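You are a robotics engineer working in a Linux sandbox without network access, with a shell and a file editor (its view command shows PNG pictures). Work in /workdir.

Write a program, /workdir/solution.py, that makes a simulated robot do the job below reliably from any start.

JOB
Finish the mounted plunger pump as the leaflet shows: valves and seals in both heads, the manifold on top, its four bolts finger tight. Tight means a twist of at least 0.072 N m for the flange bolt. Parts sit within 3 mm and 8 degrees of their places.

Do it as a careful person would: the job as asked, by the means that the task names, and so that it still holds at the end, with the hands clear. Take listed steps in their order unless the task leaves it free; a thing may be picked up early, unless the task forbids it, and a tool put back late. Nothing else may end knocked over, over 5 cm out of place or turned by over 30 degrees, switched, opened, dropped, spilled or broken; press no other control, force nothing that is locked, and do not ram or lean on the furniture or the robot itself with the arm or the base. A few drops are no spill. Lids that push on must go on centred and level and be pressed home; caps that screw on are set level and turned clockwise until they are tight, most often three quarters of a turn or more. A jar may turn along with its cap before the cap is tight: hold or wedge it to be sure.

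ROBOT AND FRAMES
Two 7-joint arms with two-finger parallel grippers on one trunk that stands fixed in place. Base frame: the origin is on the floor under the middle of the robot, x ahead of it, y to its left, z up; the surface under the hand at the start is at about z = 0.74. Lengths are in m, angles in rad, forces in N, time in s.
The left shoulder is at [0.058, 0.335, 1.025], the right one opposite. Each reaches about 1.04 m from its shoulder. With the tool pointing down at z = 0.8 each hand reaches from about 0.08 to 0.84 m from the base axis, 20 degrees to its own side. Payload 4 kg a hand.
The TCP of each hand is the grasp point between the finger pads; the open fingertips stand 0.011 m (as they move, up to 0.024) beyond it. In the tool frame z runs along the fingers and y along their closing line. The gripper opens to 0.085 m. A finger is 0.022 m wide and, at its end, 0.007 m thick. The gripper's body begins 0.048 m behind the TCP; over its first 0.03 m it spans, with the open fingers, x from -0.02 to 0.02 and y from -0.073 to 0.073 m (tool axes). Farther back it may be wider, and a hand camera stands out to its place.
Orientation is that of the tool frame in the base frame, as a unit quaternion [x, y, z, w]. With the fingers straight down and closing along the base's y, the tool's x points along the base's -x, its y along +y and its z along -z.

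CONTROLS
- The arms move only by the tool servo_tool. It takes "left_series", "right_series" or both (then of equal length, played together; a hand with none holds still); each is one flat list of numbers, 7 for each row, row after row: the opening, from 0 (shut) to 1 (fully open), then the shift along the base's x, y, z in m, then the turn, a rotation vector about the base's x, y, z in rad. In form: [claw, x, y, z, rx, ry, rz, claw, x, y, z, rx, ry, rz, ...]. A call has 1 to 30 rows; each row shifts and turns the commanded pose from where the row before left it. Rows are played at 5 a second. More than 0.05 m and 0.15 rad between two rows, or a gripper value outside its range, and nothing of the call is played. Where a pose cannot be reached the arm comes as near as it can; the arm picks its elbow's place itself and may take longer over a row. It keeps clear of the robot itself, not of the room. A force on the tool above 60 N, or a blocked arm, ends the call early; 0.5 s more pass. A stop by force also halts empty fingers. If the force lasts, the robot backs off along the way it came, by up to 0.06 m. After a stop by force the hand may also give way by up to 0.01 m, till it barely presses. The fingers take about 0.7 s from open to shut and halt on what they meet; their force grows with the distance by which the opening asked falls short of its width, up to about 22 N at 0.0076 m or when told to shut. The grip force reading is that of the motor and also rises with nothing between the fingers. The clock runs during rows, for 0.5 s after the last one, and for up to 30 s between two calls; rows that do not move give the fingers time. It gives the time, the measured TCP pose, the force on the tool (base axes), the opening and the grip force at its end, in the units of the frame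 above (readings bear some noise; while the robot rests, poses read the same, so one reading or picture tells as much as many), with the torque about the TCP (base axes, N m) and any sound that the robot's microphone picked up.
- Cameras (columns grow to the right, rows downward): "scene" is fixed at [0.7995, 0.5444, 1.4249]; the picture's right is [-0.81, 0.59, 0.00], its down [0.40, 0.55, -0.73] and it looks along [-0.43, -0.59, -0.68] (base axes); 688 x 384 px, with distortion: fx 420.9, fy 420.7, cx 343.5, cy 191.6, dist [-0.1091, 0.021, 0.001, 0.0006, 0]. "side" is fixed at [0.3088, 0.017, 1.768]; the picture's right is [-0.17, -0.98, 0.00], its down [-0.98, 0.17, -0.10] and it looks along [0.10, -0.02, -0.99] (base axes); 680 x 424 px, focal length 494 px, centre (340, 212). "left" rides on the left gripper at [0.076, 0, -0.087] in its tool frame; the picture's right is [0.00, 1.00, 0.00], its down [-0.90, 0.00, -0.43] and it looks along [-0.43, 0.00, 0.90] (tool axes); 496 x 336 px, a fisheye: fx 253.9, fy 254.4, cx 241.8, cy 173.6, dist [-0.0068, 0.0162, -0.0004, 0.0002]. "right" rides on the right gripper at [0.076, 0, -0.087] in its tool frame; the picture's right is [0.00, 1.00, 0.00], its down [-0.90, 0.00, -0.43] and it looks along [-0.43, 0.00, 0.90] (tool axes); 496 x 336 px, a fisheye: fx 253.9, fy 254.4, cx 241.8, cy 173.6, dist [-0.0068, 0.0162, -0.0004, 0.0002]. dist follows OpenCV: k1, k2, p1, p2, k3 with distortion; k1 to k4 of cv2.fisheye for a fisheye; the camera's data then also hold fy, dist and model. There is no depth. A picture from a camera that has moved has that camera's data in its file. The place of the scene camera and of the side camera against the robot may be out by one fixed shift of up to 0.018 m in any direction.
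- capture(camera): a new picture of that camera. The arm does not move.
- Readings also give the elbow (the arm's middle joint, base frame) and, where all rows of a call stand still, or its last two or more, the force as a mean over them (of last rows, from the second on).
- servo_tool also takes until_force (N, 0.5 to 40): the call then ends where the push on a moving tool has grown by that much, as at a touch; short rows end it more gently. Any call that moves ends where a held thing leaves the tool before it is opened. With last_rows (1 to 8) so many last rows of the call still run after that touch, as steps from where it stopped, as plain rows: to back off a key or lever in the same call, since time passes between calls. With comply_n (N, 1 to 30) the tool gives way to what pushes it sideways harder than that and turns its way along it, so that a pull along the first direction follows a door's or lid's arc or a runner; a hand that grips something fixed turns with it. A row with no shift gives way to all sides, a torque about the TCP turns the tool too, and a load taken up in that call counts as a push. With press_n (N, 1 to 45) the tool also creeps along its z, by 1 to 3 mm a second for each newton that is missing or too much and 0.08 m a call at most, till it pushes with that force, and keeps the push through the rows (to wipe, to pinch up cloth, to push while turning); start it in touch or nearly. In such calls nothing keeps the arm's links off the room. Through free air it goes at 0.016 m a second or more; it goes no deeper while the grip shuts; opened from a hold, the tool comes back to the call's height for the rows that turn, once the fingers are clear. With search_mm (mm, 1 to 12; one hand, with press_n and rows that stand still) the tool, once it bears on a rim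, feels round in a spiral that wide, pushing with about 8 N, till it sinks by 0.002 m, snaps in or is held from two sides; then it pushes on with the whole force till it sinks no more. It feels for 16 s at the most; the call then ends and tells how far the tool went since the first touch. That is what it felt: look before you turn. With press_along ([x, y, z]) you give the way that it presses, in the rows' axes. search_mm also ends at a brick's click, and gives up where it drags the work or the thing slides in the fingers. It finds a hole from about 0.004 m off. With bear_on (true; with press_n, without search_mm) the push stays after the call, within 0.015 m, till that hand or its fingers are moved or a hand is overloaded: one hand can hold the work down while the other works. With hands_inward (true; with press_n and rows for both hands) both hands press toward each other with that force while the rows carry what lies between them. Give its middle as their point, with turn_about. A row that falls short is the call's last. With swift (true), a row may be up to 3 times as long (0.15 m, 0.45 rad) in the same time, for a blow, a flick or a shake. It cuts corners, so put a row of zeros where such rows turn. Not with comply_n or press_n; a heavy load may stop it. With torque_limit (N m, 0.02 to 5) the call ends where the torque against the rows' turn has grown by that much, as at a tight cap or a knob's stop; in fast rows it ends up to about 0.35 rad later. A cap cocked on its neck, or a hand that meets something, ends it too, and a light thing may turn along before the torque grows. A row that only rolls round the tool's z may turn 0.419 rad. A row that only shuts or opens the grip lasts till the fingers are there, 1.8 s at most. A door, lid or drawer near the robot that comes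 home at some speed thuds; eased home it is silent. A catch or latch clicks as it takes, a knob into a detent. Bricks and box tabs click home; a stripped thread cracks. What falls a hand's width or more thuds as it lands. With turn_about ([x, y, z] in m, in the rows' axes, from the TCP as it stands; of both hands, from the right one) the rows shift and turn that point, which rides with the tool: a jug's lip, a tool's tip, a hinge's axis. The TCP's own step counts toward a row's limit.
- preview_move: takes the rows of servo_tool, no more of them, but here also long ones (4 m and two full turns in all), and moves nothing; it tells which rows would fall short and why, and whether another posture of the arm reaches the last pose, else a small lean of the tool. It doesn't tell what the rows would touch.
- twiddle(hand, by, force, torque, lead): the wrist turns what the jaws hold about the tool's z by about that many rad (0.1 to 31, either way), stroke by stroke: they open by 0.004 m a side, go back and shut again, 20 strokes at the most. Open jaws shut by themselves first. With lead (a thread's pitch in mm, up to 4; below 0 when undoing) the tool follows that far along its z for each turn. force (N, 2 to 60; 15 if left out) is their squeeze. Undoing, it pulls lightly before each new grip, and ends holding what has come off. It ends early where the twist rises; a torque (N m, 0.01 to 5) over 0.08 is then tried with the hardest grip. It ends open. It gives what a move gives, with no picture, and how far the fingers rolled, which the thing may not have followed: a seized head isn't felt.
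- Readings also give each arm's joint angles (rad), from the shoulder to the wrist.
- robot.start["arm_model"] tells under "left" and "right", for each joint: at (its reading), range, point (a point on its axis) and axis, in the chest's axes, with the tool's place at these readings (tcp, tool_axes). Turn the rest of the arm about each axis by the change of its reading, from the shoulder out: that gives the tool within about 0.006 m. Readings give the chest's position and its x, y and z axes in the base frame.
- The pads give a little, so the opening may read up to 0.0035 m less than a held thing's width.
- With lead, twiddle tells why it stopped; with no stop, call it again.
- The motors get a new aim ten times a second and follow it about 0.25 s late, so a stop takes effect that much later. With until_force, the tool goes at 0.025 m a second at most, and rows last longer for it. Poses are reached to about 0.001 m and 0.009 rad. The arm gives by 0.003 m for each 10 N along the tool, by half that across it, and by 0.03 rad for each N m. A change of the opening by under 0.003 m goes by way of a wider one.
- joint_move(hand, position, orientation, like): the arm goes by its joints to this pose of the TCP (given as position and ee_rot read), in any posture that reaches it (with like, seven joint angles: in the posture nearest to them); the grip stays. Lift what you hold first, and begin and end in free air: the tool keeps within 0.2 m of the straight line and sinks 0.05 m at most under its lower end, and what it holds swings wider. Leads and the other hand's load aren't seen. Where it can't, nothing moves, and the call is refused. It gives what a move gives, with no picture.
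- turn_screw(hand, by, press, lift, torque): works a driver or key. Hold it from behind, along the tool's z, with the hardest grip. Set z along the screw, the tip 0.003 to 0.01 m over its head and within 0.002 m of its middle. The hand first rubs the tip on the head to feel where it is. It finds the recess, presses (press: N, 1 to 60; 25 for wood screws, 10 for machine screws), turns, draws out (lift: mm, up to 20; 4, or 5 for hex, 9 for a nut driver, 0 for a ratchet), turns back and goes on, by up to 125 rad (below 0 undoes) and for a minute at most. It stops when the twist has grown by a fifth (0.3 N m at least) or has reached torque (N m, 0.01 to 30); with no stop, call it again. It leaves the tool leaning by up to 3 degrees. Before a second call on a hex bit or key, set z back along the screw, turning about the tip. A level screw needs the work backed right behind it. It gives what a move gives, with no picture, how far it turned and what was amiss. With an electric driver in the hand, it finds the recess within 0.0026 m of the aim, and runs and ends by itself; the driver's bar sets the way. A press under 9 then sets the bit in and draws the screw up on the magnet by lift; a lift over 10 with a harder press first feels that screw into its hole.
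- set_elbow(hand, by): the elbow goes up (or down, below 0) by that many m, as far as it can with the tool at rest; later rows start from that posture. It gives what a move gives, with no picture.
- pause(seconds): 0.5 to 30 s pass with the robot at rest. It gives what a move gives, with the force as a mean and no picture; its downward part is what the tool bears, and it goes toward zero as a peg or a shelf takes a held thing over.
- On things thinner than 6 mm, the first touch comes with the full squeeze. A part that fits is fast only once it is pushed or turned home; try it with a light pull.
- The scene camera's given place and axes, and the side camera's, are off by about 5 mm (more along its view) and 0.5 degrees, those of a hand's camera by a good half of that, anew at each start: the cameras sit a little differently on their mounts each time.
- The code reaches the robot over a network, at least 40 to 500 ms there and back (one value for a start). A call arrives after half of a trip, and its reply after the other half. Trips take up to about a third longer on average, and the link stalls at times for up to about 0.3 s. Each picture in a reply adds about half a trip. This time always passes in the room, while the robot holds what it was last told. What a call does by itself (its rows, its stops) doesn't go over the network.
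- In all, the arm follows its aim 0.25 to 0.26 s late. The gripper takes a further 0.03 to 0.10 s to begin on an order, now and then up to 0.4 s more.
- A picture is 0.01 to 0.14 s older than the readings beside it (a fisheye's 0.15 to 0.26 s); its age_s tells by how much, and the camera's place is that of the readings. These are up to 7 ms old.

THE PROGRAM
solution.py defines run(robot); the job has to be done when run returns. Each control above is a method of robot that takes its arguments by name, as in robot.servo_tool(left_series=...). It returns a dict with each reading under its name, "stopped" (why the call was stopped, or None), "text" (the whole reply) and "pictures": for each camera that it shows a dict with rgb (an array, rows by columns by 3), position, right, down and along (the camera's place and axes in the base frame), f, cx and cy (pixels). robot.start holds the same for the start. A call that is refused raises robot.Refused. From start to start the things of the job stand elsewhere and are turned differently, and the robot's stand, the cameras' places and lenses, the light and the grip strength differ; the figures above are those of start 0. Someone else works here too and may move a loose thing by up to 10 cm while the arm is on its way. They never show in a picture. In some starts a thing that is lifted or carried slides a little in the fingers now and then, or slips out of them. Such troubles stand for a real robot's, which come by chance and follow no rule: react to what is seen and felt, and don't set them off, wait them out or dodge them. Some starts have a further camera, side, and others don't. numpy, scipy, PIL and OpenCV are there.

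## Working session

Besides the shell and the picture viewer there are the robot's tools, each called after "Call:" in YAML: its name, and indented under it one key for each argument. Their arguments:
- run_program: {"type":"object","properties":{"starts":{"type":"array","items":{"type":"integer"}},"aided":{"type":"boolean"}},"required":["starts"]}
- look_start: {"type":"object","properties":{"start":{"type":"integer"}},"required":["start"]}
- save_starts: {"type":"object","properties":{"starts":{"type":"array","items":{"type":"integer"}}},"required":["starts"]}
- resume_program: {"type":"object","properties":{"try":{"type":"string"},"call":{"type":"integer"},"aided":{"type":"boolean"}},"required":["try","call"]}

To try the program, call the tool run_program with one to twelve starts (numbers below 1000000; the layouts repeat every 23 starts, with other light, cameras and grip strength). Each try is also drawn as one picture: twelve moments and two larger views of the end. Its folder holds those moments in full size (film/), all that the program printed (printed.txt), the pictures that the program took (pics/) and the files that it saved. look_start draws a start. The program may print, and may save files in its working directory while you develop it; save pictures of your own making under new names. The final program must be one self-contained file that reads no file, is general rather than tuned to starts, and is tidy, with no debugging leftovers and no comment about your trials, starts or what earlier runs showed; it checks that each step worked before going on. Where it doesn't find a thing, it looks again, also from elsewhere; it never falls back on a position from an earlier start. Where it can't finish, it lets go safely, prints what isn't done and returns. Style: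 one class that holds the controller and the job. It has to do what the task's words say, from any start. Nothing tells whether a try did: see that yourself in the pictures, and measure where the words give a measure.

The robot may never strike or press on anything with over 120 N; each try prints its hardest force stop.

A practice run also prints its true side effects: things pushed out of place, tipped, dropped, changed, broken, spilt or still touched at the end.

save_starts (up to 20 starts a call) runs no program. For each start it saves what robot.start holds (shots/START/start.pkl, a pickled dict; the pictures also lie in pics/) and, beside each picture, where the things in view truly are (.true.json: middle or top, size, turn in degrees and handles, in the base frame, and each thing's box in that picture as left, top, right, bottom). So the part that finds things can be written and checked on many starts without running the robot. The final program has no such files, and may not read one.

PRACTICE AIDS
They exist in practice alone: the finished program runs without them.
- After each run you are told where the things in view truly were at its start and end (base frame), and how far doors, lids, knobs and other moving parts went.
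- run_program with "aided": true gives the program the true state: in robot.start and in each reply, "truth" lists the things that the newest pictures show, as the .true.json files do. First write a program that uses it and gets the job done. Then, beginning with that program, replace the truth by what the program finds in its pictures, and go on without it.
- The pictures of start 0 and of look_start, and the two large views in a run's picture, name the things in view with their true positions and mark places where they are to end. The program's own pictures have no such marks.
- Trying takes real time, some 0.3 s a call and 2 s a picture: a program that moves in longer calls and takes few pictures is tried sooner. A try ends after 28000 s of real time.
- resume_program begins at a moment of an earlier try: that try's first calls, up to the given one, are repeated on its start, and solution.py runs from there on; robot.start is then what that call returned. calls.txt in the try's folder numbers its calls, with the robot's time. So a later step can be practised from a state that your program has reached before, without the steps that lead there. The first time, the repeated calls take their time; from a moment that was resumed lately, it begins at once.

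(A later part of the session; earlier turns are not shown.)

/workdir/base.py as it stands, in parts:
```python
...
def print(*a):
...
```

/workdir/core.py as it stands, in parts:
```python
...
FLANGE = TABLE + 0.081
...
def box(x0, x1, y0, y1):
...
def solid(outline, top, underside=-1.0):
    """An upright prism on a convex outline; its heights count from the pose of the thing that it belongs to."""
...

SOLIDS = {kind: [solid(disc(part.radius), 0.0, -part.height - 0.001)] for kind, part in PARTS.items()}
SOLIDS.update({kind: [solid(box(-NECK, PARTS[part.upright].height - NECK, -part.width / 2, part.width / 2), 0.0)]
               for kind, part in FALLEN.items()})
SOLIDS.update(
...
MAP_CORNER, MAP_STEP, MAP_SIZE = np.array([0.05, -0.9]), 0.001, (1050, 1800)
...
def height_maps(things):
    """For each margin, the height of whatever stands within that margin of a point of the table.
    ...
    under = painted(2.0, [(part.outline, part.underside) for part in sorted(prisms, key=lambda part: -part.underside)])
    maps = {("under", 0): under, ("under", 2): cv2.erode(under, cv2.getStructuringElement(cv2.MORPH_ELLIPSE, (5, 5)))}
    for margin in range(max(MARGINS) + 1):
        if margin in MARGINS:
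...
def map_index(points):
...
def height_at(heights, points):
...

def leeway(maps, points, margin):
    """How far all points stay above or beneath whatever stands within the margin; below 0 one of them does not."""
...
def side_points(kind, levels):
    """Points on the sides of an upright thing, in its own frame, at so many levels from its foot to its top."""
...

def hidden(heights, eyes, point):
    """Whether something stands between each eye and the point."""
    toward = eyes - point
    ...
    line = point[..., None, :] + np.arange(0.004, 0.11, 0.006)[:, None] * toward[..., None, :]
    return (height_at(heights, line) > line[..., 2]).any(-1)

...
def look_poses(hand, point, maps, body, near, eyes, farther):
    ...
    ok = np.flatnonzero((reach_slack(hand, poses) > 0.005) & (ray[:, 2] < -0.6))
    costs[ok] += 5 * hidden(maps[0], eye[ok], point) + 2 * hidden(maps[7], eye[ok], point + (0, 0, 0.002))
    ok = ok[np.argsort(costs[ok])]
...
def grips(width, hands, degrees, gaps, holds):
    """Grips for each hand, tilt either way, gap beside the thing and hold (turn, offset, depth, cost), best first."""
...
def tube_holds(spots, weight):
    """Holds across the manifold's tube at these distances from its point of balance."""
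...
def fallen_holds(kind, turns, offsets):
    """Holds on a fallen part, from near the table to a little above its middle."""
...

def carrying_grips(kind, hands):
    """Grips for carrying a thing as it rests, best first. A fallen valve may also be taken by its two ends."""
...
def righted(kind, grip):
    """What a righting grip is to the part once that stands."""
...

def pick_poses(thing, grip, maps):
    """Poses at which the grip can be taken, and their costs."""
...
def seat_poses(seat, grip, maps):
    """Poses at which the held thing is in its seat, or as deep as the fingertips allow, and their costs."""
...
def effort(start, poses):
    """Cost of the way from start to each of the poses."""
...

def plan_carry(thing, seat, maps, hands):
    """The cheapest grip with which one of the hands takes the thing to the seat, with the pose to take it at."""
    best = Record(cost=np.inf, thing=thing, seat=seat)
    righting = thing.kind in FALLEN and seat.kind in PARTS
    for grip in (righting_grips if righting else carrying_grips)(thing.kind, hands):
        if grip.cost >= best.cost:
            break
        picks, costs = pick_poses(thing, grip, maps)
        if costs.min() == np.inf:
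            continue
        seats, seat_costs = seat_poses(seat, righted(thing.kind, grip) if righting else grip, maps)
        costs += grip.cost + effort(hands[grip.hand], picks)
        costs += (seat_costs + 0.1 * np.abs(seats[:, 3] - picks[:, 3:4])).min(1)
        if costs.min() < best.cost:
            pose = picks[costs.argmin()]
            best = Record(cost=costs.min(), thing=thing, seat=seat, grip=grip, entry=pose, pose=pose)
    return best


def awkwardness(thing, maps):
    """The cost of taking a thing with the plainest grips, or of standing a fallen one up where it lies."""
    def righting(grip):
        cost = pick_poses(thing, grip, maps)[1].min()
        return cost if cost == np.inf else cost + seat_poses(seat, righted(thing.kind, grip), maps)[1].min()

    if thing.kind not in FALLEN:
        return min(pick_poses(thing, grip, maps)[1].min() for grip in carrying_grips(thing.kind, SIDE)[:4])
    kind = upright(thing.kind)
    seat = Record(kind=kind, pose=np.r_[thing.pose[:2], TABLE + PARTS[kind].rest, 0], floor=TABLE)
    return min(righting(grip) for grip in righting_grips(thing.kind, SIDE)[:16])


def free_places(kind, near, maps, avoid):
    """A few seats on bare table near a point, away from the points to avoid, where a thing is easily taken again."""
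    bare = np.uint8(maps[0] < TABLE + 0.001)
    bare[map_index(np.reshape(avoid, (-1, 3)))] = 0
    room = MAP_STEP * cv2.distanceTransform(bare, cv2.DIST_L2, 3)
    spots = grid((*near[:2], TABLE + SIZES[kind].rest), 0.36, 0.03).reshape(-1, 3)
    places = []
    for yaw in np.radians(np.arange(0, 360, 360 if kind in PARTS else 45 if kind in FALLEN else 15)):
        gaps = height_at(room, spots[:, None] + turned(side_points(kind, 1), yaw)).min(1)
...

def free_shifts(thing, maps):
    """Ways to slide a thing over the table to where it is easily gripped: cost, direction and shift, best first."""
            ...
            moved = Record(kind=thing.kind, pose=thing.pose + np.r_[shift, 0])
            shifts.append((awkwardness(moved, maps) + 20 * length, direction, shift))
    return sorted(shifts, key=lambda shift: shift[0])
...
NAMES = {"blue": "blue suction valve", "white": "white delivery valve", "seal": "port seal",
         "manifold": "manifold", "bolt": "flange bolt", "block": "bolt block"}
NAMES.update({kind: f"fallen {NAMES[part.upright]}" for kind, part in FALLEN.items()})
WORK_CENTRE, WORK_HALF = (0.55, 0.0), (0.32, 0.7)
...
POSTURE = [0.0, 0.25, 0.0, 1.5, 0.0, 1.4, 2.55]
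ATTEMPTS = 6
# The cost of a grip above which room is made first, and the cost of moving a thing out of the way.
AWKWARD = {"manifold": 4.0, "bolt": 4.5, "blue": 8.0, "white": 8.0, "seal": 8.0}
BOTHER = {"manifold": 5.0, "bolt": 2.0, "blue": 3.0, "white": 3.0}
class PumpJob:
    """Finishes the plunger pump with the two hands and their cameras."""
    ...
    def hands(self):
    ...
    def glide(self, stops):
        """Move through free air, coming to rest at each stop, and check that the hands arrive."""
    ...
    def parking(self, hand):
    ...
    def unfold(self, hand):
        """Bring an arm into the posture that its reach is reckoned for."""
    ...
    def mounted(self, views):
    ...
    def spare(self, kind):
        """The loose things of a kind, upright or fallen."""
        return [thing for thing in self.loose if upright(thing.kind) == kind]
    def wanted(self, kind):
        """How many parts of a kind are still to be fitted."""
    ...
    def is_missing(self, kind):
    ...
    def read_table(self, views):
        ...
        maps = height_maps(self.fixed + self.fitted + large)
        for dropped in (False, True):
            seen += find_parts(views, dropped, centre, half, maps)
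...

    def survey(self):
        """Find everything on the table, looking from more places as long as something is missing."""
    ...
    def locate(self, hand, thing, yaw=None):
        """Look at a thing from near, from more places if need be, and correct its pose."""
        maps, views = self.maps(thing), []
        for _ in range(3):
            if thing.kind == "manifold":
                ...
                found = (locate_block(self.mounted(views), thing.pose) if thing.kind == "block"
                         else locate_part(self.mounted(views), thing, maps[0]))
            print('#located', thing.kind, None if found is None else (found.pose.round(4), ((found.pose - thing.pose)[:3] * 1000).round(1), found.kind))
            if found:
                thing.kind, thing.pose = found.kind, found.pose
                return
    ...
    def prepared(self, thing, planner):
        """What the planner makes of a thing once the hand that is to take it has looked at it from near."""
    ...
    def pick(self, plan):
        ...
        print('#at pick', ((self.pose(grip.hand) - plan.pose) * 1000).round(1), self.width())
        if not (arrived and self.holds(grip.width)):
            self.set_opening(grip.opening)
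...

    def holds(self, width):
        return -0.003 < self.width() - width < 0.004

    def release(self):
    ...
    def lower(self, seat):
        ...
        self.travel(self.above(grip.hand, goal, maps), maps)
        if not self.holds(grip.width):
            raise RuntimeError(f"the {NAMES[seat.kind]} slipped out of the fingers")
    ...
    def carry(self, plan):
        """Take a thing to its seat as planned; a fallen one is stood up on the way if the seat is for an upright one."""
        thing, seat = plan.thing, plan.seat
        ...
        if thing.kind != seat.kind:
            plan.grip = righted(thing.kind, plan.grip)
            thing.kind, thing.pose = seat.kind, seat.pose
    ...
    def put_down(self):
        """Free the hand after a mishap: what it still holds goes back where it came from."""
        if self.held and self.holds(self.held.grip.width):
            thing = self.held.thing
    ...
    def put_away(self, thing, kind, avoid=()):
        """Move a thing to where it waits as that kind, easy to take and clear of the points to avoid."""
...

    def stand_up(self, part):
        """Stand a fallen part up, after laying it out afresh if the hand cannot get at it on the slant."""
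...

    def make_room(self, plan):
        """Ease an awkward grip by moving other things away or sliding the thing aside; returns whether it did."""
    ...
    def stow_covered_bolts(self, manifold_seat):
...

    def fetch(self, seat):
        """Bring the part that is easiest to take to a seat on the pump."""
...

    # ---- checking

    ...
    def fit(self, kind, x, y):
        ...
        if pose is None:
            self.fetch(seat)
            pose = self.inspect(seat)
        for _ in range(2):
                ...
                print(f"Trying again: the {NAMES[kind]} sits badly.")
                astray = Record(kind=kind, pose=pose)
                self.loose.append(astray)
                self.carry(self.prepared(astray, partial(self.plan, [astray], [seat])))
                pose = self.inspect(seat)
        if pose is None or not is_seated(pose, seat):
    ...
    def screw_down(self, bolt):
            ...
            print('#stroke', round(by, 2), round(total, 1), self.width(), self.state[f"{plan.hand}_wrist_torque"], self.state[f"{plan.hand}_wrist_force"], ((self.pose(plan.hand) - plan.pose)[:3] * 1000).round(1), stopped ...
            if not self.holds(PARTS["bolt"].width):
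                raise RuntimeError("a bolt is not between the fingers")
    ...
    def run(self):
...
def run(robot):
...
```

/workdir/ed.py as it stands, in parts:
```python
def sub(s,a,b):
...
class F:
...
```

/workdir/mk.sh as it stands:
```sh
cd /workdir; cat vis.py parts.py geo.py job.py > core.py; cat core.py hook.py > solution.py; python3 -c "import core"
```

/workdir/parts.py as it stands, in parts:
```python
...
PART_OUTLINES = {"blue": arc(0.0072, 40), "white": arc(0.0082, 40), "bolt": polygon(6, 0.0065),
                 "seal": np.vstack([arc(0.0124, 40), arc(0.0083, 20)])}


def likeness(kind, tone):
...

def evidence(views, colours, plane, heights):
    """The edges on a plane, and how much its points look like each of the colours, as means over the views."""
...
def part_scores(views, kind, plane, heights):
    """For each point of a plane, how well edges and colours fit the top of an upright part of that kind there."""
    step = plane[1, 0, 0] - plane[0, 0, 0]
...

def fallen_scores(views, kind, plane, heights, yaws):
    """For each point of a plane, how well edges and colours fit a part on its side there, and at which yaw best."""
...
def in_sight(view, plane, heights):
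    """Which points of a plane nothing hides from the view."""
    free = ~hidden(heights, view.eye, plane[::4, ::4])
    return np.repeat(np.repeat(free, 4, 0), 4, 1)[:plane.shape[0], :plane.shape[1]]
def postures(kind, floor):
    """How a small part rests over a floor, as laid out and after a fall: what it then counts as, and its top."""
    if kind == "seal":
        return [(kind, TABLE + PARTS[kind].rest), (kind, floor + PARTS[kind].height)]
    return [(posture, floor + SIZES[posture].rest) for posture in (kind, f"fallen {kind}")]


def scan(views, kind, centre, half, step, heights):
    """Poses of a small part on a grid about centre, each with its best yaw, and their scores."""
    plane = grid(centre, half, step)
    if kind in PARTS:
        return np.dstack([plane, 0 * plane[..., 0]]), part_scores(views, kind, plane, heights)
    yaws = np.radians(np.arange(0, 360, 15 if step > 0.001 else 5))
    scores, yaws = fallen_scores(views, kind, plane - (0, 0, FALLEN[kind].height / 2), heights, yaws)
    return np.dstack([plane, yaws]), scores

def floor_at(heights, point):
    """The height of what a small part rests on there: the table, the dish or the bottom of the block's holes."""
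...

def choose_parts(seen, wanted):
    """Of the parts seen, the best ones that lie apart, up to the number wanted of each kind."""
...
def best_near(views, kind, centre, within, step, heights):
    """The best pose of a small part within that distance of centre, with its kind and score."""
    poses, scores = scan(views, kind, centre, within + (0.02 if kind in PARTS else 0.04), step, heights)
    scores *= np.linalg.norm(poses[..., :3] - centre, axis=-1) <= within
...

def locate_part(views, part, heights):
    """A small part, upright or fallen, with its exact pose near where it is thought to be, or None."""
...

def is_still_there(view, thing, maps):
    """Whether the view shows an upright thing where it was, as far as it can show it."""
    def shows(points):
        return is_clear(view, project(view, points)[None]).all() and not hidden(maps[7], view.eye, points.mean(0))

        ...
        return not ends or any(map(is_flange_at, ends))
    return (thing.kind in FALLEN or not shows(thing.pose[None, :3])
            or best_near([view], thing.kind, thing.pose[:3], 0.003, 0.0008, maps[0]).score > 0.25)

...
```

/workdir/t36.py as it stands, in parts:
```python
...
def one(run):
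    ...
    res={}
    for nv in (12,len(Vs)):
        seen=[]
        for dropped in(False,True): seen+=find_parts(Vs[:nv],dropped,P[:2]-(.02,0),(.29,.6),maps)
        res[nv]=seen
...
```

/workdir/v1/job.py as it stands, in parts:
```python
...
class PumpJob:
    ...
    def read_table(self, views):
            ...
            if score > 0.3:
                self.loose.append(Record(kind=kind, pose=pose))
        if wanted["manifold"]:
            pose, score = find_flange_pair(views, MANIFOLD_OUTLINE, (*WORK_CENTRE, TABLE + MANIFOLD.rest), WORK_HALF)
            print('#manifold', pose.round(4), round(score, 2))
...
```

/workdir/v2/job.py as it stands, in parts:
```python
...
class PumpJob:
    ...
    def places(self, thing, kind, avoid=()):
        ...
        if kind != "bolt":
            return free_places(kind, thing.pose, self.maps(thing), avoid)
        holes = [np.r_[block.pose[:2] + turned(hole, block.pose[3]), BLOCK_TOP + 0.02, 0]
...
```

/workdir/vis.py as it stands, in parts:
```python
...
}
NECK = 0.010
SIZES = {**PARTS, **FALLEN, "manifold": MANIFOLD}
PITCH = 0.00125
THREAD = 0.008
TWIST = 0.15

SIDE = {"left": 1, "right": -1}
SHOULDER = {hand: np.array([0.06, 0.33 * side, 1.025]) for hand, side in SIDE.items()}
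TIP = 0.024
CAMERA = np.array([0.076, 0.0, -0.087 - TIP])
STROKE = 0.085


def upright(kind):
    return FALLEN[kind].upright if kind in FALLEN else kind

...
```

View /tmp/a.png

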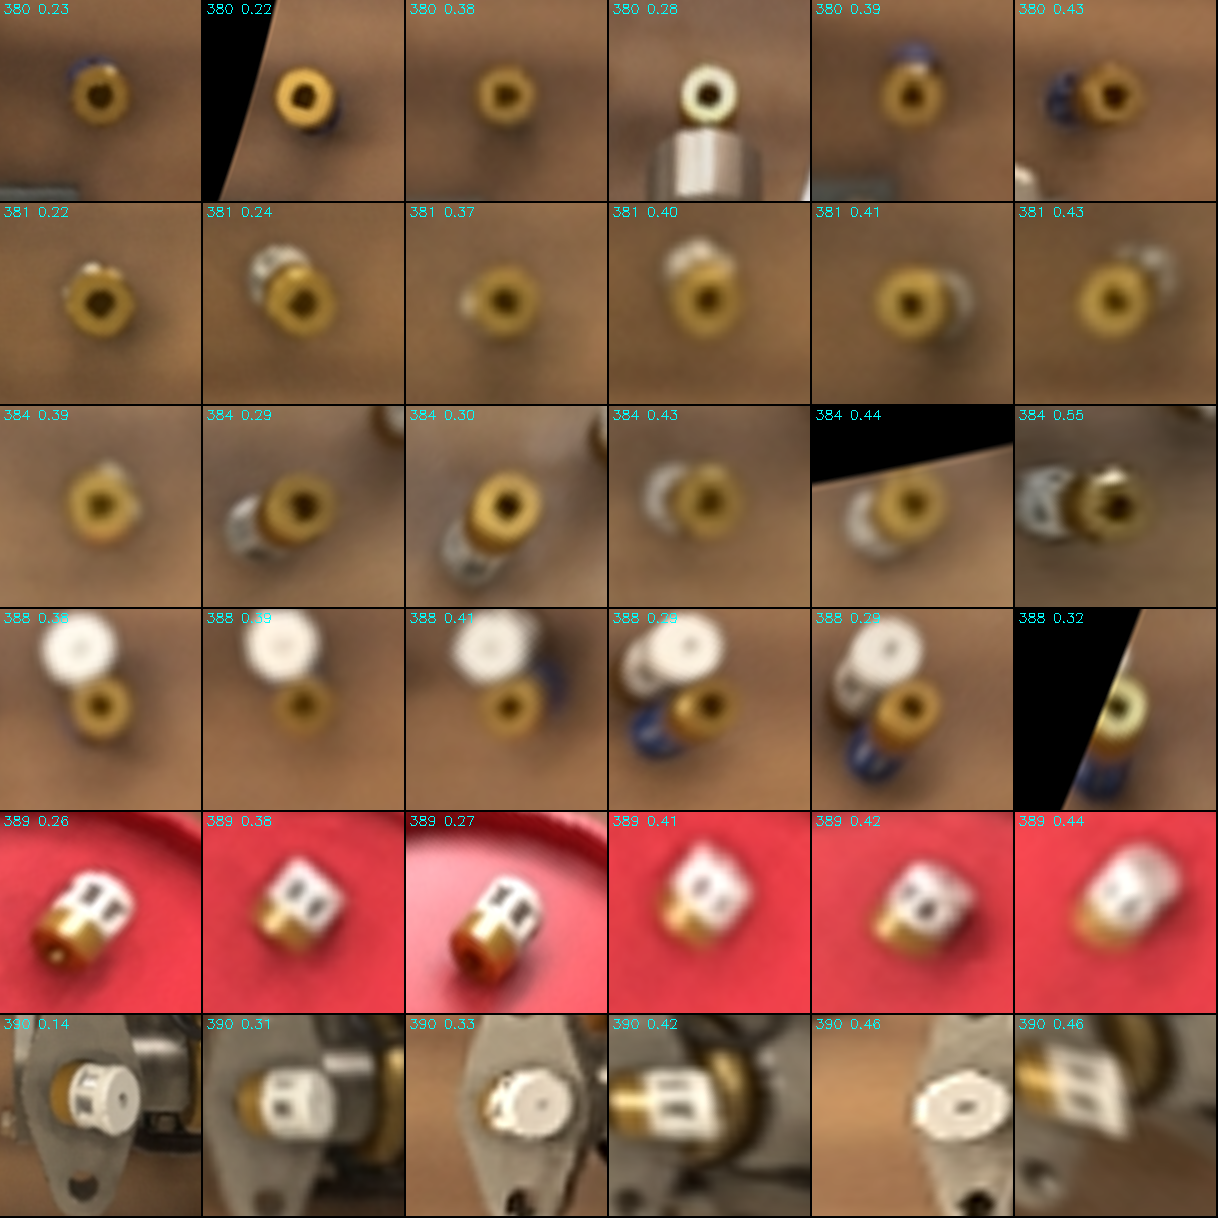

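```bash
cd /workdir; mkdir -p v3; cp vis.py parts.py geo.py job.py v3/; cat > e6.py <<'E'
from ed import F
with F('vis.py') as f:
    f.sub('''NECK = 0.010
SIZES = {**PARTS, **FALLEN, "manifold": MANIFOLD}
''','''NECK = 0.010
VALVES = ("blue", "white")
INVERTED = {f"inverted {kind}": PARTS[kind] for kind in VALVES}
# Parts that lean at some unknown angle; the jaws may meet them at any width up to SPAN.
SPAN = 0.025
ASKEW = {f"askew {kind}": Record(radius=SPAN / 2, height=height, width=0.005, depth=0.011, rest=height, step=5)
         for kind, height in zip(PARTS, (0.016, 0.016, 0.016, 0.042))}
SIZES = {**PARTS, **FALLEN, **INVERTED, **ASKEW, "manifold": MANIFOLD}
# What a quarter turn toward upright makes of a part.
TIPPED = {**{f"inverted {kind}": f"fallen {kind}" for kind in VALVES},
          **{f"fallen {kind}": kind for kind in (*VALVES, "bolt")}}
''')
    f.sub('''    return FALLEN[kind].upright if kind in FALLEN else kind''','''    return kind.split()[-1]''')
    for k in('blue','white','bolt'): f.sub(f'Record(upright="{k}", ','Record(')
with F('parts.py') as f:
    f.sub('''                 "seal": np.vstack([arc(0.0124, 40), arc(0.0083, 20)])}
''','''                 "seal": np.vstack([arc(0.0124, 40), arc(0.0083, 20)])}
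PART_OUTLINES.update({kind: np.vstack([PART_OUTLINES[upright(kind)], arc(0.0028, 20)]) for kind in INVERTED})
''')
    f.s=f.s.replace('plane, heights)','plane, maps)').replace('plane, heights, yaws','plane, maps, yaws').replace('/ 2), heights, yaws','/ 2), maps, yaws').replace('step, heights)','step, maps)')
    f.sub('''fit the top of an upright part of that kind there."""''','''fit the top of a standing part of that kind there."""''')
    f.sub('''evidence(views, [kind], plane, maps)
    radius = PARTS[kind].radius
''','''evidence(views, ["brass" if kind in INVERTED else kind], plane, maps)
    radius = SIZES[kind].radius
''')
    f.sub('hidden(heights, view.eye, plane[::4, ::4])','hidden(maps, 0, view.eye, plane[::4, ::4])')
    f.sub('''as laid out and after a fall: what it then counts as, and its top."""''','''first as laid out, then after a fall: what it counts as, and its top."""''')
    f.sub('''    return [(posture, floor + SIZES[posture].rest) for posture in (kind, f"fallen {kind}")]''',
'''    return [(posture, floor + SIZES[posture].rest) for posture in (kind, *TIPPED) if upright(posture) == kind]''')
    f.sub('''    if kind in PARTS:
        return np.dstack''','''    if kind not in FALLEN:
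        return np.dstack''')
    f.cut('def floor_at','def choose_parts','''def find_parts(views, kind, top, centre, half, maps):
    """All that looks like a small part with its top at that height: on the table, in the dish or in the block."""
    poses, scores = scan(views, kind, (*centre, top), half, 0.0012, maps)
    floors = floor_at(maps, 7 if kind == "fallen bolt" else 0, poses)
    scores *= (floors < KERB) | ((kind == "bolt") & (np.abs(floors - BLOCK_TOP) < 0.001))
    scores *= 1.3 if kind in ("fallen blue", "fallen white") else 1
    window = 61 if kind == "fallen bolt" else 9
    tops = (scores > 0.45) & (scores == cv2.dilate(scores, np.ones((window, window))))
    return [Record(kind=kind, pose=pose, score=score) for pose, score in zip(poses[tops], scores[tops])]


''')
    f.sub('within + (0.02 if kind in PARTS else 0.04)','within + (0.04 if kind in FALLEN else 0.02)')
    f.cut('def locate_part','def is_still_there','''def locate_part(views, part, maps):
    """A small part near where it is thought to be, or None: with its posture and exact pose, or else as askew."""
    on_pump, floor = part.pose[2] > LOOSE_TOP, min(floor_at(maps, 0, part.pose), KERB)
    trials = [(upright(part.kind), part.pose[2])] if on_pump else postures(upright(part.kind), floor)
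    best = max((best_near(views, kind, np.r_[part.pose[:2], top], 0.032 if kind == "fallen bolt" else 0.013,
                          0.001 if kind in FALLEN else 0.0006, maps) for kind, top in trials),
               key=lambda trial: trial.score)
    askew = f"askew {upright(part.kind)}"
    if best.score < 0.4:
        return Record(kind=askew, pose=part.pose) if on_pump else None
    if best.kind in FALLEN:
        return best
    outline = PART_OUTLINES[best.kind]
    if best.kind == "bolt":
        best.pose[3] = find_outline(views, outline, best.pose, 0.012, np.radians(np.arange(0, 60, 5)), 0.0004)[0][3]

    def scene(pose):
        return [(view, *placed(outline, pose)) for view in views]

    rise = 0.003 if best.kind == "seal" else 0.001
    pose, found = fit_edges(scene, best.pose, [0.002, 0.002, rise, 0.1], (3, 3, 2, 1.5))
    if sum(share.mean() > 0.4 for share in found) > 1:
        return Record(kind=best.kind, pose=pose)
    return Record(kind=askew, pose=part.pose if on_pump else np.r_[best.pose[:2], floor + ASKEW[askew].rest, 0])


''')
    f.sub('''        return is_clear(view, project(view, points)[None]).all() and not hidden(maps[7], view.eye, points.mean(0))''',
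          '''        return is_clear(view, project(view, points)[None]).all() and not hidden(maps, 7, view.eye, points.mean(0))''')
    f.sub('''    return (thing.kind in FALLEN or not shows''','''    return (thing.kind not in PARTS or not shows''')
    f.sub('0.003, 0.0008, maps[0])','0.003, 0.0008, maps)')
with F('geo.py') as f:
    f.sub('''for kind, part in PARTS.items()}
SOLIDS.update({kind: [solid(box(-NECK, PARTS[part.upright].height - NECK, -part.width / 2, part.width / 2), 0.0)]
''','''for kind, part in {**PARTS, **INVERTED, **ASKEW}.items()}
SOLIDS.update({kind: [solid(box(-NECK, PARTS[upright(kind)].height - NECK, -part.width / 2, part.width / 2), 0.0)]
''')
    f.sub('-part.height - 0.001)] for kind','-part.height - 0.001)]\n          for kind')
    f.sub('''    maps = {("under", 0): under, ("under", 2): cv2.erode(under, cv2.getStructuringElement(cv2.MORPH_ELLIPSE, (5, 5)))}
''','''    maps = {("under", margin): cv2.erode(under, cv2.getStructuringElement(cv2.MORPH_ELLIPSE, (2 * margin + 1,) * 2))
            for margin in (0, 2, 7)}
''')
    f.sub('''def leeway(''','''def floor_at(maps, margin, points):
    """The height of what a small part would rest on within the margin of each point; it may lie under an overhang."""
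    return np.where(height_at(maps["under", margin], points) > TABLE + 0.02, TABLE, height_at(maps[margin], points))


def leeway(''')
    f.sub('''def hidden(heights, eyes, point):
    """Whether something stands between each eye and the point."""''','''def hidden(maps, margin, eyes, point):
    """Whether something stands within the margin of the line from each eye to the point."""''')
    f.sub('''    return (height_at(heights, line) > line[..., 2]).any(-1)''','''    index = map_index(line)
    return ((maps[margin][index] > line[..., 2]) & (maps["under", margin][index] < line[..., 2])).any(-1)''')
    f.sub('hidden(maps[0], eye[ok], point) + 2 * hidden(maps[7], eye[ok]','hidden(maps, 0, eye[ok], point) + 2 * hidden(maps, 7, eye[ok]')
    f.cut('def carrying_grips','def pick_poses','''def span(kind):
    """How wide a thing may be between the jaws when they come from any side."""
    return SPAN if kind in FALLEN or kind in ASKEW else SIZES[kind].width


def carrying_grips(kind, hands):
    """Grips for carrying a thing as it rests, best first. A fallen valve may be taken from any side."""
    size = SIZES[kind]
    if kind == "manifold":
        return grips(size.width, hands, (0, 8, 15, 22), (0.007, 0.004), tube_holds((0, 0.012, -0.008), 60))
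    if kind in FALLEN:
        choices = grips(size.width, hands, (0, 15, 30), (0.007, 0.004), fallen_holds(kind, (0, np.pi), (0,)))
        for turn in np.radians((30, 60, 90, 120, 150)) if upright(kind) in VALVES else []:
            width = size.width * abs(np.cos(turn)) + PARTS[upright(kind)].height * np.sin(turn)
            choices += grips(width, hands, (0, 20, 40), (0.003,), fallen_holds(kind, (turn, turn + np.pi), (0.005, -0.005)))
        return sorted(choices, key=lambda grip: grip.cost)
    holds = [(np.pi / 2, offset, depth, 200 * abs(offset) + 300 * (size.depth - depth))
             for offset in (0, 0.005, -0.005) for depth in (size.depth, 0.004 if kind == "seal" else 0.006)]
    return grips(span(kind), hands, (0, 8, 15, 22, 30, 38, 45), (0.007, 0.004), holds)


def tipping_grips(kind, hands):
    """Slanting grips that tip a part a quarter turn toward upright when the hand leans over the other way."""
    size = SIZES[kind]
    if kind in INVERTED:
        return grips(size.width, hands, (45,), (0.007, 0.004), [(0.0, 0.0, size.depth, 0.0)])
    slanting = grips(size.width, hands, (38, 52), (0.007, 0.004), fallen_holds(kind, (0, np.pi), (0,)))
    return [grip for grip in slanting if grip.tilt * np.cos(grip.turn) > 0]


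def tipped(kind, grip):
    """What a tipping grip is to the part once that is tipped."""
    size, side = SIZES[kind], np.sign(grip.tilt)
    if kind in INVERTED:
        return Record(hand=grip.hand, tilt=grip.tilt - side * np.pi / 2, turn=np.arccos(side), width=grip.width,
                      offset=side * (size.height - grip.depth - NECK), depth=size.radius + side * grip.offset)
    return Record(hand=grip.hand, tilt=grip.tilt - side * size.rise, turn=np.pi / 2, width=grip.width,
                  offset=side * (size.height / 2 - grip.depth), depth=NECK + side * grip.offset)


def sliding_grips(kind, hands):
    size = SIZES[kind]
    if kind == "manifold":
        spots = (0, 0.025, -0.02, 0.05, -0.045, 0.075, 0.1)
        return grips(size.width, hands, (0, 15, 30), (0.007,), tube_holds(spots, 20))
    holds = [(0.0, offset, size.height - 0.0108, 0.0) for offset in (0.0025, -0.0025) if upright(kind) in VALVES]
    return [grip for grip in grips(span(kind), hands, (45, 55, 60), (0.005, 0.002), holds) if grip.offset * grip.tilt < 0]


''')
    f.cut('def plan_carry','def free_shifts','''def plan_carry(thing, seat, maps, hands):
    """The cheapest grip with which one of the hands takes the thing to the seat, with the pose to take it at."""
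    best = Record(cost=np.inf, thing=thing, seat=seat)
    tipping = seat.kind != thing.kind
    if tipping and seat.kind != TIPPED.get(thing.kind):
        return best
    for grip in (tipping_grips if tipping else carrying_grips)(thing.kind, hands):
        if grip.cost >= best.cost:
            break
        picks, costs = pick_poses(thing, grip, maps)
        if costs.min() == np.inf:
            continue
        seats, seat_costs = seat_poses(seat, tipped(thing.kind, grip) if tipping else grip, maps)
        costs += grip.cost + effort(hands[grip.hand], picks)
        costs += (seat_costs + 0.1 * np.abs(seats[:, 3] - picks[:, 3:4])).min(1)
        if costs.min() < best.cost:
            pose = picks[costs.argmin()]
            best = Record(cost=costs.min(), thing=thing, seat=seat, grip=grip, entry=pose, pose=pose)
    return best


def taking_cost(thing, maps):
    """The cost of taking a thing with the plainest grips."""
    return min(pick_poses(thing, grip, maps)[1].min() for grip in carrying_grips(thing.kind, SIDE)[:4])


def tipping_cost(part, maps):
    """The cost of standing a fallen part up where it lies."""
    def cost(grip):
        taking = pick_poses(part, grip, maps)[1].min()
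        return taking if taking == np.inf else taking + seat_poses(seat, tipped(part.kind, grip), maps)[1].min()

    kind = upright(part.kind)
    seat = Record(kind=kind, pose=np.r_[part.pose[:2], TABLE + PARTS[kind].rest, 0], floor=TABLE)
    return min(map(cost, tipping_grips(part.kind, SIDE)[:16]))


def free_places(kind, near, maps, avoid):
    """A few seats on bare table near a point, away from the points to avoid, where a thing is easily taken again."""
    bare = np.uint8(maps[0] < TABLE + 0.001)
    bare[map_index(np.reshape(avoid, (-1, 3)))] = 0
    room = MAP_STEP * cv2.distanceTransform(bare, cv2.DIST_L2, 3)
    spots = grid((*near[:2], TABLE + SIZES[kind].rest), 0.36, 0.03).reshape(-1, 3)
    places = []
    for yaw in np.radians(np.arange(0, 360, 15 if kind == "manifold" else 45 if kind in FALLEN else 360)):
        gaps = height_at(room, spots[:, None] + turned(side_points(kind, 1), yaw)).min(1)
        costs = 5 * np.linalg.norm(spots[:, :2] - near[:2], axis=1) - 40 * np.minimum(gaps, 0.08) + 3 * spots[:, 0]
        places += [Record(kind=kind, pose=np.r_[spot, yaw], floor=TABLE, cost=cost)
                   for spot, cost in zip(spots[gaps > 0.015], costs[gaps > 0.015])]
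    best = []
    for place in sorted(places, key=lambda place: place.cost)[:120]:
        if len(best) == 8 and place.cost >= best[-1].cost:
            break
        place.cost += (tipping_cost if kind in FALLEN else taking_cost)(place, maps)
        best = sorted([*best, place], key=lambda place: place.cost)[:8]
    return best


''')
    f.sub('awkwardness(moved, maps)','taking_cost(moved, maps)')
with F('job.py') as f:
    f.sub('''NAMES.update({kind: f"fallen {NAMES[part.upright]}" for kind, part in FALLEN.items()})''',
          '''NAMES.update({kind: f"{kind.split()[0]} {NAMES[upright(kind)]}" for kind in SIZES if kind not in NAMES})''')
    f.sub('''"""The loose things of a kind, upright or fallen."""''','''"""The loose things of a kind, in any posture."""''')
    f.cut('''        for dropped in (False, True):''','''    def survey''','''        doubtful = PARTS
        for tried in (slice(1), slice(1, None)):
            for kind in doubtful:
                for posture, top in postures(kind, TABLE + 0.001)[tried]:
                    seen += find_parts(views, posture, top, centre, half, maps)
            self.loose = large + choose_parts(seen, {kind: self.wanted(kind) for kind in PARTS})
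            print('#parts', *[f'{p.kind} {p.pose[:2].round(3)} {p.score:.2f}' for p in self.loose[len(large):]])
            doubtful = [kind for kind in PARTS if sum(part.score > 0.5 for part in self.spare(kind)) < self.wanted(kind)]
        return not doubtful and not self.is_missing("manifold")

''')
    f.sub('''        """Look at a thing from near, from more places if need be, and correct its pose."""
        maps, views = self.maps(thing), []
        for _ in range(3):''','''        """Look at a thing from near, from more places if need be, and correct its pose and posture."""
        maps, views = self.maps(thing), []
        for last in (False, False, True):''')
    f.sub('locate_part(self.mounted(views), thing, maps[0])','locate_part(self.mounted(views), thing, maps)')
    f.sub('''            if found:
''','''            if found and (last or found.kind not in ASKEW):
''')
    f.sub('arrived and self.holds(grip.width)','arrived and self.holds(thing.kind, grip.width)')
    f.sub('''    def holds(self, width):
        return -0.003 < self.width() - width < 0.004
''','''    def holds(self, kind, widest):
        return SIZES[kind].width - 0.003 < self.width() < widest + 0.004
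''')
    f.sub('if not self.holds(grip.width):','if not self.holds(seat.kind, grip.width):')
    f.sub('self.held and self.holds(self.held.grip.width)','self.held and self.holds(self.held.thing.kind, self.held.grip.width)')
    f.sub('self.holds(PARTS["bolt"].width)','self.holds("bolt", PARTS["bolt"].width)')
    f.sub('''as planned; a fallen one is stood up on the way if the seat is for an upright one."""''','''as planned, tipping it on the way if the seat is for another posture."""''')
    f.sub('righted(thing.kind, plan.grip)','tipped(thing.kind, plan.grip)')
    f.cut('    def stand_up','    def make_room','''    def recover(self, part):
        """Take a dropped part one step on: tip it toward upright or, if the hand has no room to, lay it out afresh."""
        kind = TIPPED.get(part.kind)
        if kind and any(self.plan([part], [place]).cost < OUT_OF_REACH for place in self.places(part, kind)):
            self.put_away(part, kind)
            return
        lifting = self.plan([part], [Record(kind=part.kind, pose=part.pose, floor=TABLE)])
        if lifting.cost < OUT_OF_REACH or not self.make_room(lifting):
            self.put_away(part, part.kind)

''')
    f.cut('    def fetch','    # ---- checking','''    def fetch(self, thing, seat):
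        """Bring a thing to a seat on the pump, after standing it up or making room around it if need be."""
        planner = partial(self.plan, [thing], [seat])
        plan = self.prepared(thing, planner)
        for _ in range(ATTEMPTS):
            if thing.kind != seat.kind:
                self.recover(thing)
                plan = self.prepared(thing, planner)
        if thing.kind == seat.kind and plan.cost > AWKWARD[seat.kind] and self.make_room(plan):
            plan = self.prepared(thing, planner)
        self.carry(plan)

''')
    f.sub('''            self.fetch(seat)
            pose''','''            if not self.spare(kind):
                raise RuntimeError(f"no {NAMES[kind]} is to be seen")
            if kind == "manifold":
                self.stow_covered_bolts(seat)
            self.fetch(self.plan(self.spare(kind), [seat]).thing, seat)
            pose''')
    f.sub('''                astray = Record(kind=kind, pose=pose)
                self.loose.append(astray)
                self.carry(self.prepared(astray, partial(self.plan, [astray], [seat])))
''','''                self.loose.append(Record(kind=kind, pose=pose))
                self.fetch(self.loose[-1], seat)
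''')
    f.sub('''ATTEMPTS = 6
''','''ATTEMPTS = 6
OUT_OF_REACH = 11.0
''')
with F('t36.py') as f:
    f.sub('''        for dropped in(False,True): seen+=find_parts(Vs[:nv],dropped,P[:2]-(.02,0),(.29,.6),maps)''','''        for k in PARTS:
            for kind,top in postures(k,TABLE+.001): seen+=find_parts(Vs[:nv],kind,top,P[:2]-(.02,0),(.29,.6),maps)''')
    f.sub('for nv in (12,len(Vs)):','for nv in (len(Vs),):')
E
python e6.py; sh mk.sh; grep -n "ATTEMPTS\|righted\|righting\|awkwardness\|\.upright" core.py; time python t36.py > det1.txt; grep -v "t85: | fallen bolt 0.[5-9]\|t0: | \(white\|blue\|bolt\) 0.[6-9]" det1.txt
```

```text
1136:ATTEMPTS = 6
1633:        for _ in range(ATTEMPTS):
1755:        for _ in range(ATTEMPTS):
022_start380
  blue  [-89  96  10] t180: | inverted blue 0.73 inverted white 0.69
  white [-158  165    9] t90: | fallen white 0.65 white 0.50
  seal  [-30 193   2] t0: | seal 0.73
  blue  [-211   69    8] t90: | fallen blue 0.72
  white [-115  244    9] t90: | fallen white 0.65 white 0.46
  seal  [ 32 161   2] t0: | seal 0.58
  bolt  [-27 121 101] t0: | 
  bolt  [ 27 121 101] t0: | 
  bolt  [ -27 -118  102] t10: | 
  false 26: 
022_start381
  blue  [-91 174   8] t90: | fallen blue 0.69
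  white [ 33 203   9] t180: | inverted white 0.71 inverted blue 0.70
  seal  [-46 293  13] t0: | seal 0.54
  blue  [-130  153    8] t90: | fallen blue 0.66
  white [126 234   9] t90: | white 0.65 fallen white 0.61
  seal  [-11  -9  86] t1: | 
  bolt  [ 86 -26   5] t85: | fallen bolt 0.48
  bolt  [ 27 121 101] t0: | 
  false 26: 
022_start382
  blue  [-185   39    8] t90: | fallen blue 0.57 seal 0.45
  seal  [-80 151   2] t0: | seal 0.74
  blue  [ 74 163   8] t90: | fallen blue 0.71 blue 0.47
  white [  -3 -228    9] t90: | fallen white 0.83 white 0.56
  seal  [-101  335   13] t0: | seal 0.74 seal 0.54
  false 26: 
022_start383
  blue  [ 43 222   8] t90: | fallen blue 0.68 blue 0.45
  white [-45 138   9] t90: | fallen white 0.74 white 0.62
  seal  [-92 -85   2] t180: | 
  blue  [   2 -118   85] t51: | 
  white [136  -1   8] t90: | white 0.59 fallen white 0.54
  seal  [-100  310    6] t0: | seal 0.59
  bolt  [-78 -69  21] t180: | 
  false 26: 
022_start384
  white [-213  242    9] t180: | inverted white 0.70 inverted blue 0.68
  seal  [-20 268  12] t28: | seal 0.50 seal 0.49
  blue  [-61 107   8] t90: | fallen blue 0.70 blue 0.45
  seal  [-34 217  10] t137: | seal 0.52 seal 0.46
  bolt  [-46  29  91] t82: | 
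  bolt  [ -9 126  87] t141: | 
  false 26: 
022_start386
  blue  [-81 -61   8] t90: | fallen blue 0.76 blue 0.48
  white [-65 137   9] t90: | fallen white 0.73 white 0.49
  seal  [-108  271   13] t0: | seal 0.72 seal 0.59
  blue  [-13 254   8] t90: | fallen blue 0.60
  seal  [-224  208   13] t90: | 
  bolt  [-32 110  54] t20: | 
  false 26: 
022_start387
  blue  [-270  279    8] t90: | fallen blue 0.54
  white [-41 190   9] t180: | inverted white 0.69 inverted blue 0.66
  seal  [-25  14  86] t1: | 
  white [-220  339    9] t90: | fallen white 0.69 white 0.48
  seal  [-18 161   2] t0: | seal 0.59
  bolt  [   7 -147    5] t85: | fallen bolt 0.46
  bolt  [  60 -236    5] t85: | 
  false 26: 
022_start388
  blue  [-211  249   10] t180: | inverted blue 0.61 inverted white 0.57
  white [-53 147   9] t90: | fallen white 0.80 white 0.65
  seal  [-32 115   2] t0: | 
  blue  [ -9 148  10] t0: | blue 0.45
  seal  [ 19 162   2] t0: | seal 0.46
  bolt  [-60   1  92] t87: | 
  false 26: 
022_start389
  blue  [-195  -67    8] t90: | fallen blue 0.70
  white [-177  173    9] t90: | fallen white 0.59 white 0.54
  seal  [  -2 -127   83] t0: | 
  blue  [125 116  10] t73: | 
  white [-133  246   13] t90: | white 0.67
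  seal  [-32 207  11] t24: | seal 0.68 seal 0.66
  false 26: 
022_start390
  blue  [-96 147   8] t90: | fallen blue 0.72
  seal  [-83 239   2] t180: | seal 0.66
  blue  [-75 -90   7] t90: | 
  white [  -1 -118   86] t48: | 
  seal  [-25 -87  73] t117: | 
  bolt  [-79  80   5] t85: | fallen bolt 0.49
  bolt  [-62 -45  90] t79: | 
  false 26: 
real	7m42.266s
user	14m35.625s
sys	0m19.369s
```

```bash
cd /workdir; cat > t38.py <<'E'
# offline recovery of one dropped part
import sys,pickle,time,glob,os
import fake,core
from core import *
from t36 import setup,short
def recover(n,fixed,others,part,log=False):
    R=fake.Robot(n);J=PumpJob(R);out=[]
    core.print=lambda *a:out.append(' '.join(map(str,a)))
    core.make_view=lambda p,*a:p;J.mounted=lambda v:v
    core.locate_part=lambda v,p,*a:Record(kind=p.kind if p.kind not in ASKEW or p is part and not R.moved else upright(p.kind),pose=p.pose);core.locate_block=lambda v,g:Record(kind='block',pose=g);core.is_still_there=lambda *a:True
    core.locate_manifold=lambda v,g,*a:Record(kind='manifold',pose=g)
    J.fixed=fixed;J.pump=fixed[1];J.loose=[*others,part];R.moved=False
    for h in SIDE: J.unfold(h);J.opening[h]=.034;J.glide({h:[J.parking(h)]})
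    pk=J.pick
    def pick(p): R.held=p.grip.width if p.cost<np.inf else 0;R.moved=True;return pk(p)
    J.pick=pick;J.untwist=lambda:None;k=upright(part.kind);t=time.time()
    seat=Record(kind=k,pose=J.on_pump(.0271*(k=='bolt'),-.121,SIZES[k].seat),floor=FLANGE)
    head=f"{n} {part.kind} {np.rint((part.pose[:2]-J.pump.pose[:2])*1000).astype(int)} {np.degrees(part.pose[3]):.0f}"
    try: J.fetch(part,seat);res='ok'
    except RuntimeError as e: res='FAIL '+str(e)
    if log: print('\n'.join(o for o in out if not o.startswith(('#loc','#at','#ins'))))
    return f"{head}: {res} {time.time()-t:.0f}s "+' '.join(o.split()[1][:2]+o.split()[2] if o[1]=='p' else o if o[1]=='r' else o.split()[0] for o in out if o.startswith(('#slid','#room','#plan')))
def one(run):
    R,fixed,large,T=setup(run);seen=list(pickle.load(open(f'/tmp/seen_{run}.pkl','rb')).values())[-1];s=''
    for t in T:
        k=short(t);c=np.array(t['centre'])
        if k not in KINDS or c[2]>.79: continue
        near=[p for p in seen if upright(p.kind)==k and np.linalg.norm(p.pose[:2]-c[:2])<(.02 if k=='bolt' else .009)]
        if near: s+=recover(int(run[-3:]),fixed,[Record(**vars(x)) for x in large if k!='bolt' or x.kind!='manifold']+([Record(kind='manifold',pose=fixed[1].pose+(0,0,.024,0))] if k=='bolt' else []),max(near,key=lambda p:p.score+.1*(p.kind in FALLEN)))+'\n'
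    return s
if __name__=='__main__':
    from multiprocessing import Pool
    cv2.setNumThreads(1);KINDS=sys.argv[1].split(',')
    runs=[os.path.basename(d) for d in sorted(glob.glob('runs/022*'))]
    if sys.argv[2:]: runs=[r for r in runs if r[-3:] in sys.argv[2:]]
    for s in Pool(2).imap(one,runs): print(s,end='',flush=True)
E
time python t38.py blue,white
```

```text
380 inverted blue [-91  96] 0: FAIL the inverted blue suction valve cannot be reached 91s in1.09 in0.08 in0.08 in0.08 in0.08 in0.08
380 fallen white [-159  164] 330: ok 12s fa5.15 wh0.35
380 fallen blue [-212   68] 195: ok 45s fa3.27 fa4.25 bl0.81
380 fallen white [-116  245] 75: ok 11s fa4.45 wh0.88
381 fallen blue [-92 175] 165: ok 22s fa0.41 fa4.5 bl0.49
381 inverted white [ 33 203] 0: FAIL the inverted white delivery valve cannot be reached 65s in0.08 in0.08 in0.08 in0.08 in0.08 in0.08
381 fallen blue [-130  154] 345: ok 25s fa0.76 fa4.29 bl0.49
381 fallen white [125 236] 105: ok 28s fa0.77 fa4.45 wh0.48
382 fallen blue [-183   40] 60: ok 10s fa4.25 bl0.11
382 white [ 93 220] 0: ok 2s wh0.83
382 fallen blue [ 76 162] 345: ok 21s fa0.41 fa4.51 bl0.08
382 fallen white [  -2 -228] 15: ok 11s fa7.51 wh0.08
383 fallen blue [ 42 222] 210: ok 19s fa0.49 fa4.25 bl0.08
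383 fallen white [-45 139] 60: ok 71s fa7.06 fa4.25 wh0.08
383 fallen white [137   0] 30: FAIL the fallen white delivery valve cannot be reached 64s #room inf inf [] False
384 blue [-100  260] 0: ok 2s bl1.28
384 inverted white [-213  241] 0: FAIL the inverted white delivery valve cannot be reached 54s in0.76 in0.08 in0.08 in0.08 in0.08 in0.08
384 fallen blue [-60 107] 0: ok 64s fa4.78 fa4.25 bl0.08
384 white [-244  280] 0: ok 2s wh0.97
386 fallen blue [-81 -60] 60: FAIL the fallen blue suction valve cannot be reached 64s #room inf inf [] False
386 fallen white [-66 136] 270: ok 12s fa6.99 wh1.51
386 fallen blue [-14 254] 285: ok 10s fa4.25 bl1.39
386 white [ 54 324] 0: ok 3s wh1.5
387 fallen blue [-271  280] 330: ok 31s fa2.09 fa4.29 bl0.54
387 inverted white [-42 190] 0: FAIL the inverted white delivery valve cannot be reached 67s in1.14 in0.08 in0.08 in0.08 in0.08 in0.08
387 blue [ 35 152] 0: ok 4s bl2.93
387 fallen white [-222  340] 165: ok 8s fa4.67 wh0.53
388 inverted blue [-211  248] 0: FAIL the inverted blue suction valve cannot be reached 47s in0.08 in0.08 in0.08 in0.08 in0.08 in0.08
388 fallen white [-54 146] 210: ok 31s fa3.01 fa4.29 wh0.08
388 blue [ -9 150] 0: FAIL the blue suction valve cannot be reached 10s #room inf inf [] False
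388 white [-226  244] 0: ok 2s wh0.08
389 fallen blue [-195  -68] 15: ok 40s fa2.59 fa4.25 bl0.11
389 fallen white [-177  172] 300: ok 11s fa7.77 wh0.16
389 white [-136  247] 0: ok 2s wh0.39
390 fallen blue [-97 145] 255: ok 9s fa4.67 bl0.08
390 white [-165  239] 0: ok 2s wh1.13
real	8m8.592s
user	14m35.076s
sys	0m44.226s
```

```bash
cd /workdir; cat > t39.py <<'E'
from t38 import *
R,fixed,large,T=setup('022_start381')
th=Record(kind='inverted white',pose=np.r_[fixed[1].pose[:2]+(.033,.203),.759,0]);maps=height_maps(fixed+large)
H={'left':np.array([.35,.45,.98,.9,0]),'right':np.array([.5,-.1,.81,-2.3,0])}
P=free_places('fallen white',th.pose,maps,())
print([(p.pose.round(2),round(p.cost,2)) for p in P[:3]])
for g in tipping_grips(th.kind,SIDE)[:4]:
    print(vars(g),pick_poses(th,g,maps)[1].min(),vars(tipped(th.kind,g)),seat_poses(P[0],tipped(th.kind,g),maps))
E
python t39.py | sed 's/np.float64//g' | cut -c1-700
```

```text
[(array([0.59, 0.18, 0.76, 3.93]), (-1.03)), (array([0.59, 0.18, 0.76, 4.71]), (-1.02)), (array([0.62, 0.18, 0.76, 4.71]), (-1.01))]
{'hand': 'left', 'tilt': (-0.7853981633974483), 'turn': 0.0, 'offset': 0.0, 'depth': 0.0095, 'width': 0.0168, 'opening': 0.0308, 'cost': (3.9269908169872414)} 0.0 {'hand': 'left', 'tilt': (0.7853981633974483), 'turn': (3.141592653589793), 'width': 0.0168, 'offset': (0.0005000000000000004), 'depth': (0.0084)} (array([[0.58835355, 0.18335355, 0.74877817, 0.78539816, 0.78539816]]), array([inf]))
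{'hand': 'left', 'tilt': (0.7853981633974483), 'turn': 0.0, 'offset': 0.0, 'depth': 0.0095, 'width': 0.0168, 'opening': 0.0308, 'cost': (3.9269908169872414)} inf {'hand': 'left', 'tilt': (-0.7853981633974483), 'turn': (0.0), 'width': 0.0168, 'offset': (-0.0005000000000000004), 'depth': (0.0084)} (array([[ 0.58835355,  0.18335355,  0.74877817,  3.92699082, -0.78539816]]), array([inf]))
{'hand': 'right', 'tilt': (-0.7853981633974483), 'turn': 0.0, 'offset': 0.0, 'depth': 0.0095, 'width': 0.0168, 'opening': 0.0308, 'cost': (3.9269908169872414)} 0.13309428082474342 {'hand': 'right', 'tilt': (0.7853981633974483), 'turn': (3.141592653589793), 'width': 0.0168, 'offset': (0.0005000000000000004), 'depth': (0.0084)} (array([[ 0.58835355,  0.18335355,  0.74877817, -5.49778714,  0.78539816],
       [ 0.58835355,  0.18335355,  0.74877817,  0.78539816,  0.78539816]]), array([inf, inf]))
{'hand': 'right', 'tilt': (0.7853981633974483), 'turn': 0.0, 'offset': 0.0, 'depth': 0.0095, 'width': 0.0168, 'opening': 0.0308, 'cost': (3.9269908169872414)} inf {'hand': 'right', 'tilt': (-0.7853981633974483), 'turn': (0.0), 'width': 0.0168, 'offset': (-0.0005000000000000004), 'depth': (0.0084)} (array([[ 0.58835355,  0.18335355,  0.74877817, -2.35619449, -0.78539816]]), array([inf]))
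```

```bash
cd /workdir; cat > e7.py <<'E'
from ed import F
with F('geo.py') as f:
    f.sub('''def free_places(kind, near, maps, avoid):
    """A few seats on bare table near a point, away from the points to avoid, where a thing is easily taken again."""
''','''def place_cost(thing, place, maps):
    """The cost of leaving a thing at a place and of taking it on from there."""
    if place.kind not in FALLEN:
        return taking_cost(place, maps)
    laying = [tipped(thing.kind, grip) for grip in tipping_grips(thing.kind, SIDE)[:4]] if thing.kind in INVERTED else []
    return tipping_cost(place, maps) + min((seat_poses(place, grip, maps)[1].min() for grip in laying), default=0)


def free_places(thing, kind, maps, avoid):
    """A few seats on bare table nearby, away from the points to avoid, where a thing can wait as that kind."""
''')
    f.sub('grid((*near[:2], TABLE + SIZES[kind].rest)','grid((*thing.pose[:2], TABLE + SIZES[kind].rest)')
    f.sub('spots[:, :2] - near[:2]','spots[:, :2] - thing.pose[:2]')
    f.sub('(tipping_cost if kind in FALLEN else taking_cost)(place, maps)','place_cost(thing, place, maps)')
with F('job.py') as f:
    f.sub('free_places(kind, thing.pose, self','free_places(thing, kind, self')
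with F('t38.py') as f:
    f.sub("if near: s+=","if near and (len(KINDS)<3 or any(KINDS[2] in p.kind for p in near)): s+=")
E
python e7.py; sh mk.sh; time python t38.py blue,white,inverted
```

```text
380 inverted blue [-91  96] 0: FAIL the inverted blue suction valve cannot be reached 82s in1.09 in0.08 in0.08 in0.08 in0.08 in0.08
381 inverted white [ 33 203] 0: FAIL the inverted white delivery valve cannot be reached 88s in0.08 in0.08 in0.08 in0.08 in0.08 in0.08
384 inverted white [-213  241] 0: FAIL the inverted white delivery valve cannot be reached 61s in0.76 in0.08 in0.08 in0.08 in0.08 in0.08
387 inverted white [-42 190] 0: FAIL the inverted white delivery valve cannot be reached 75s in1.14 in0.08 in0.08 in0.08 in0.08 in0.08
388 inverted blue [-211  248] 0: FAIL the inverted blue suction valve cannot be reached 53s in0.08 in0.08 in0.08 in0.08 in0.08 in0.08
real	3m18.269s
user	5m26.860s
sys	0m25.884s
```

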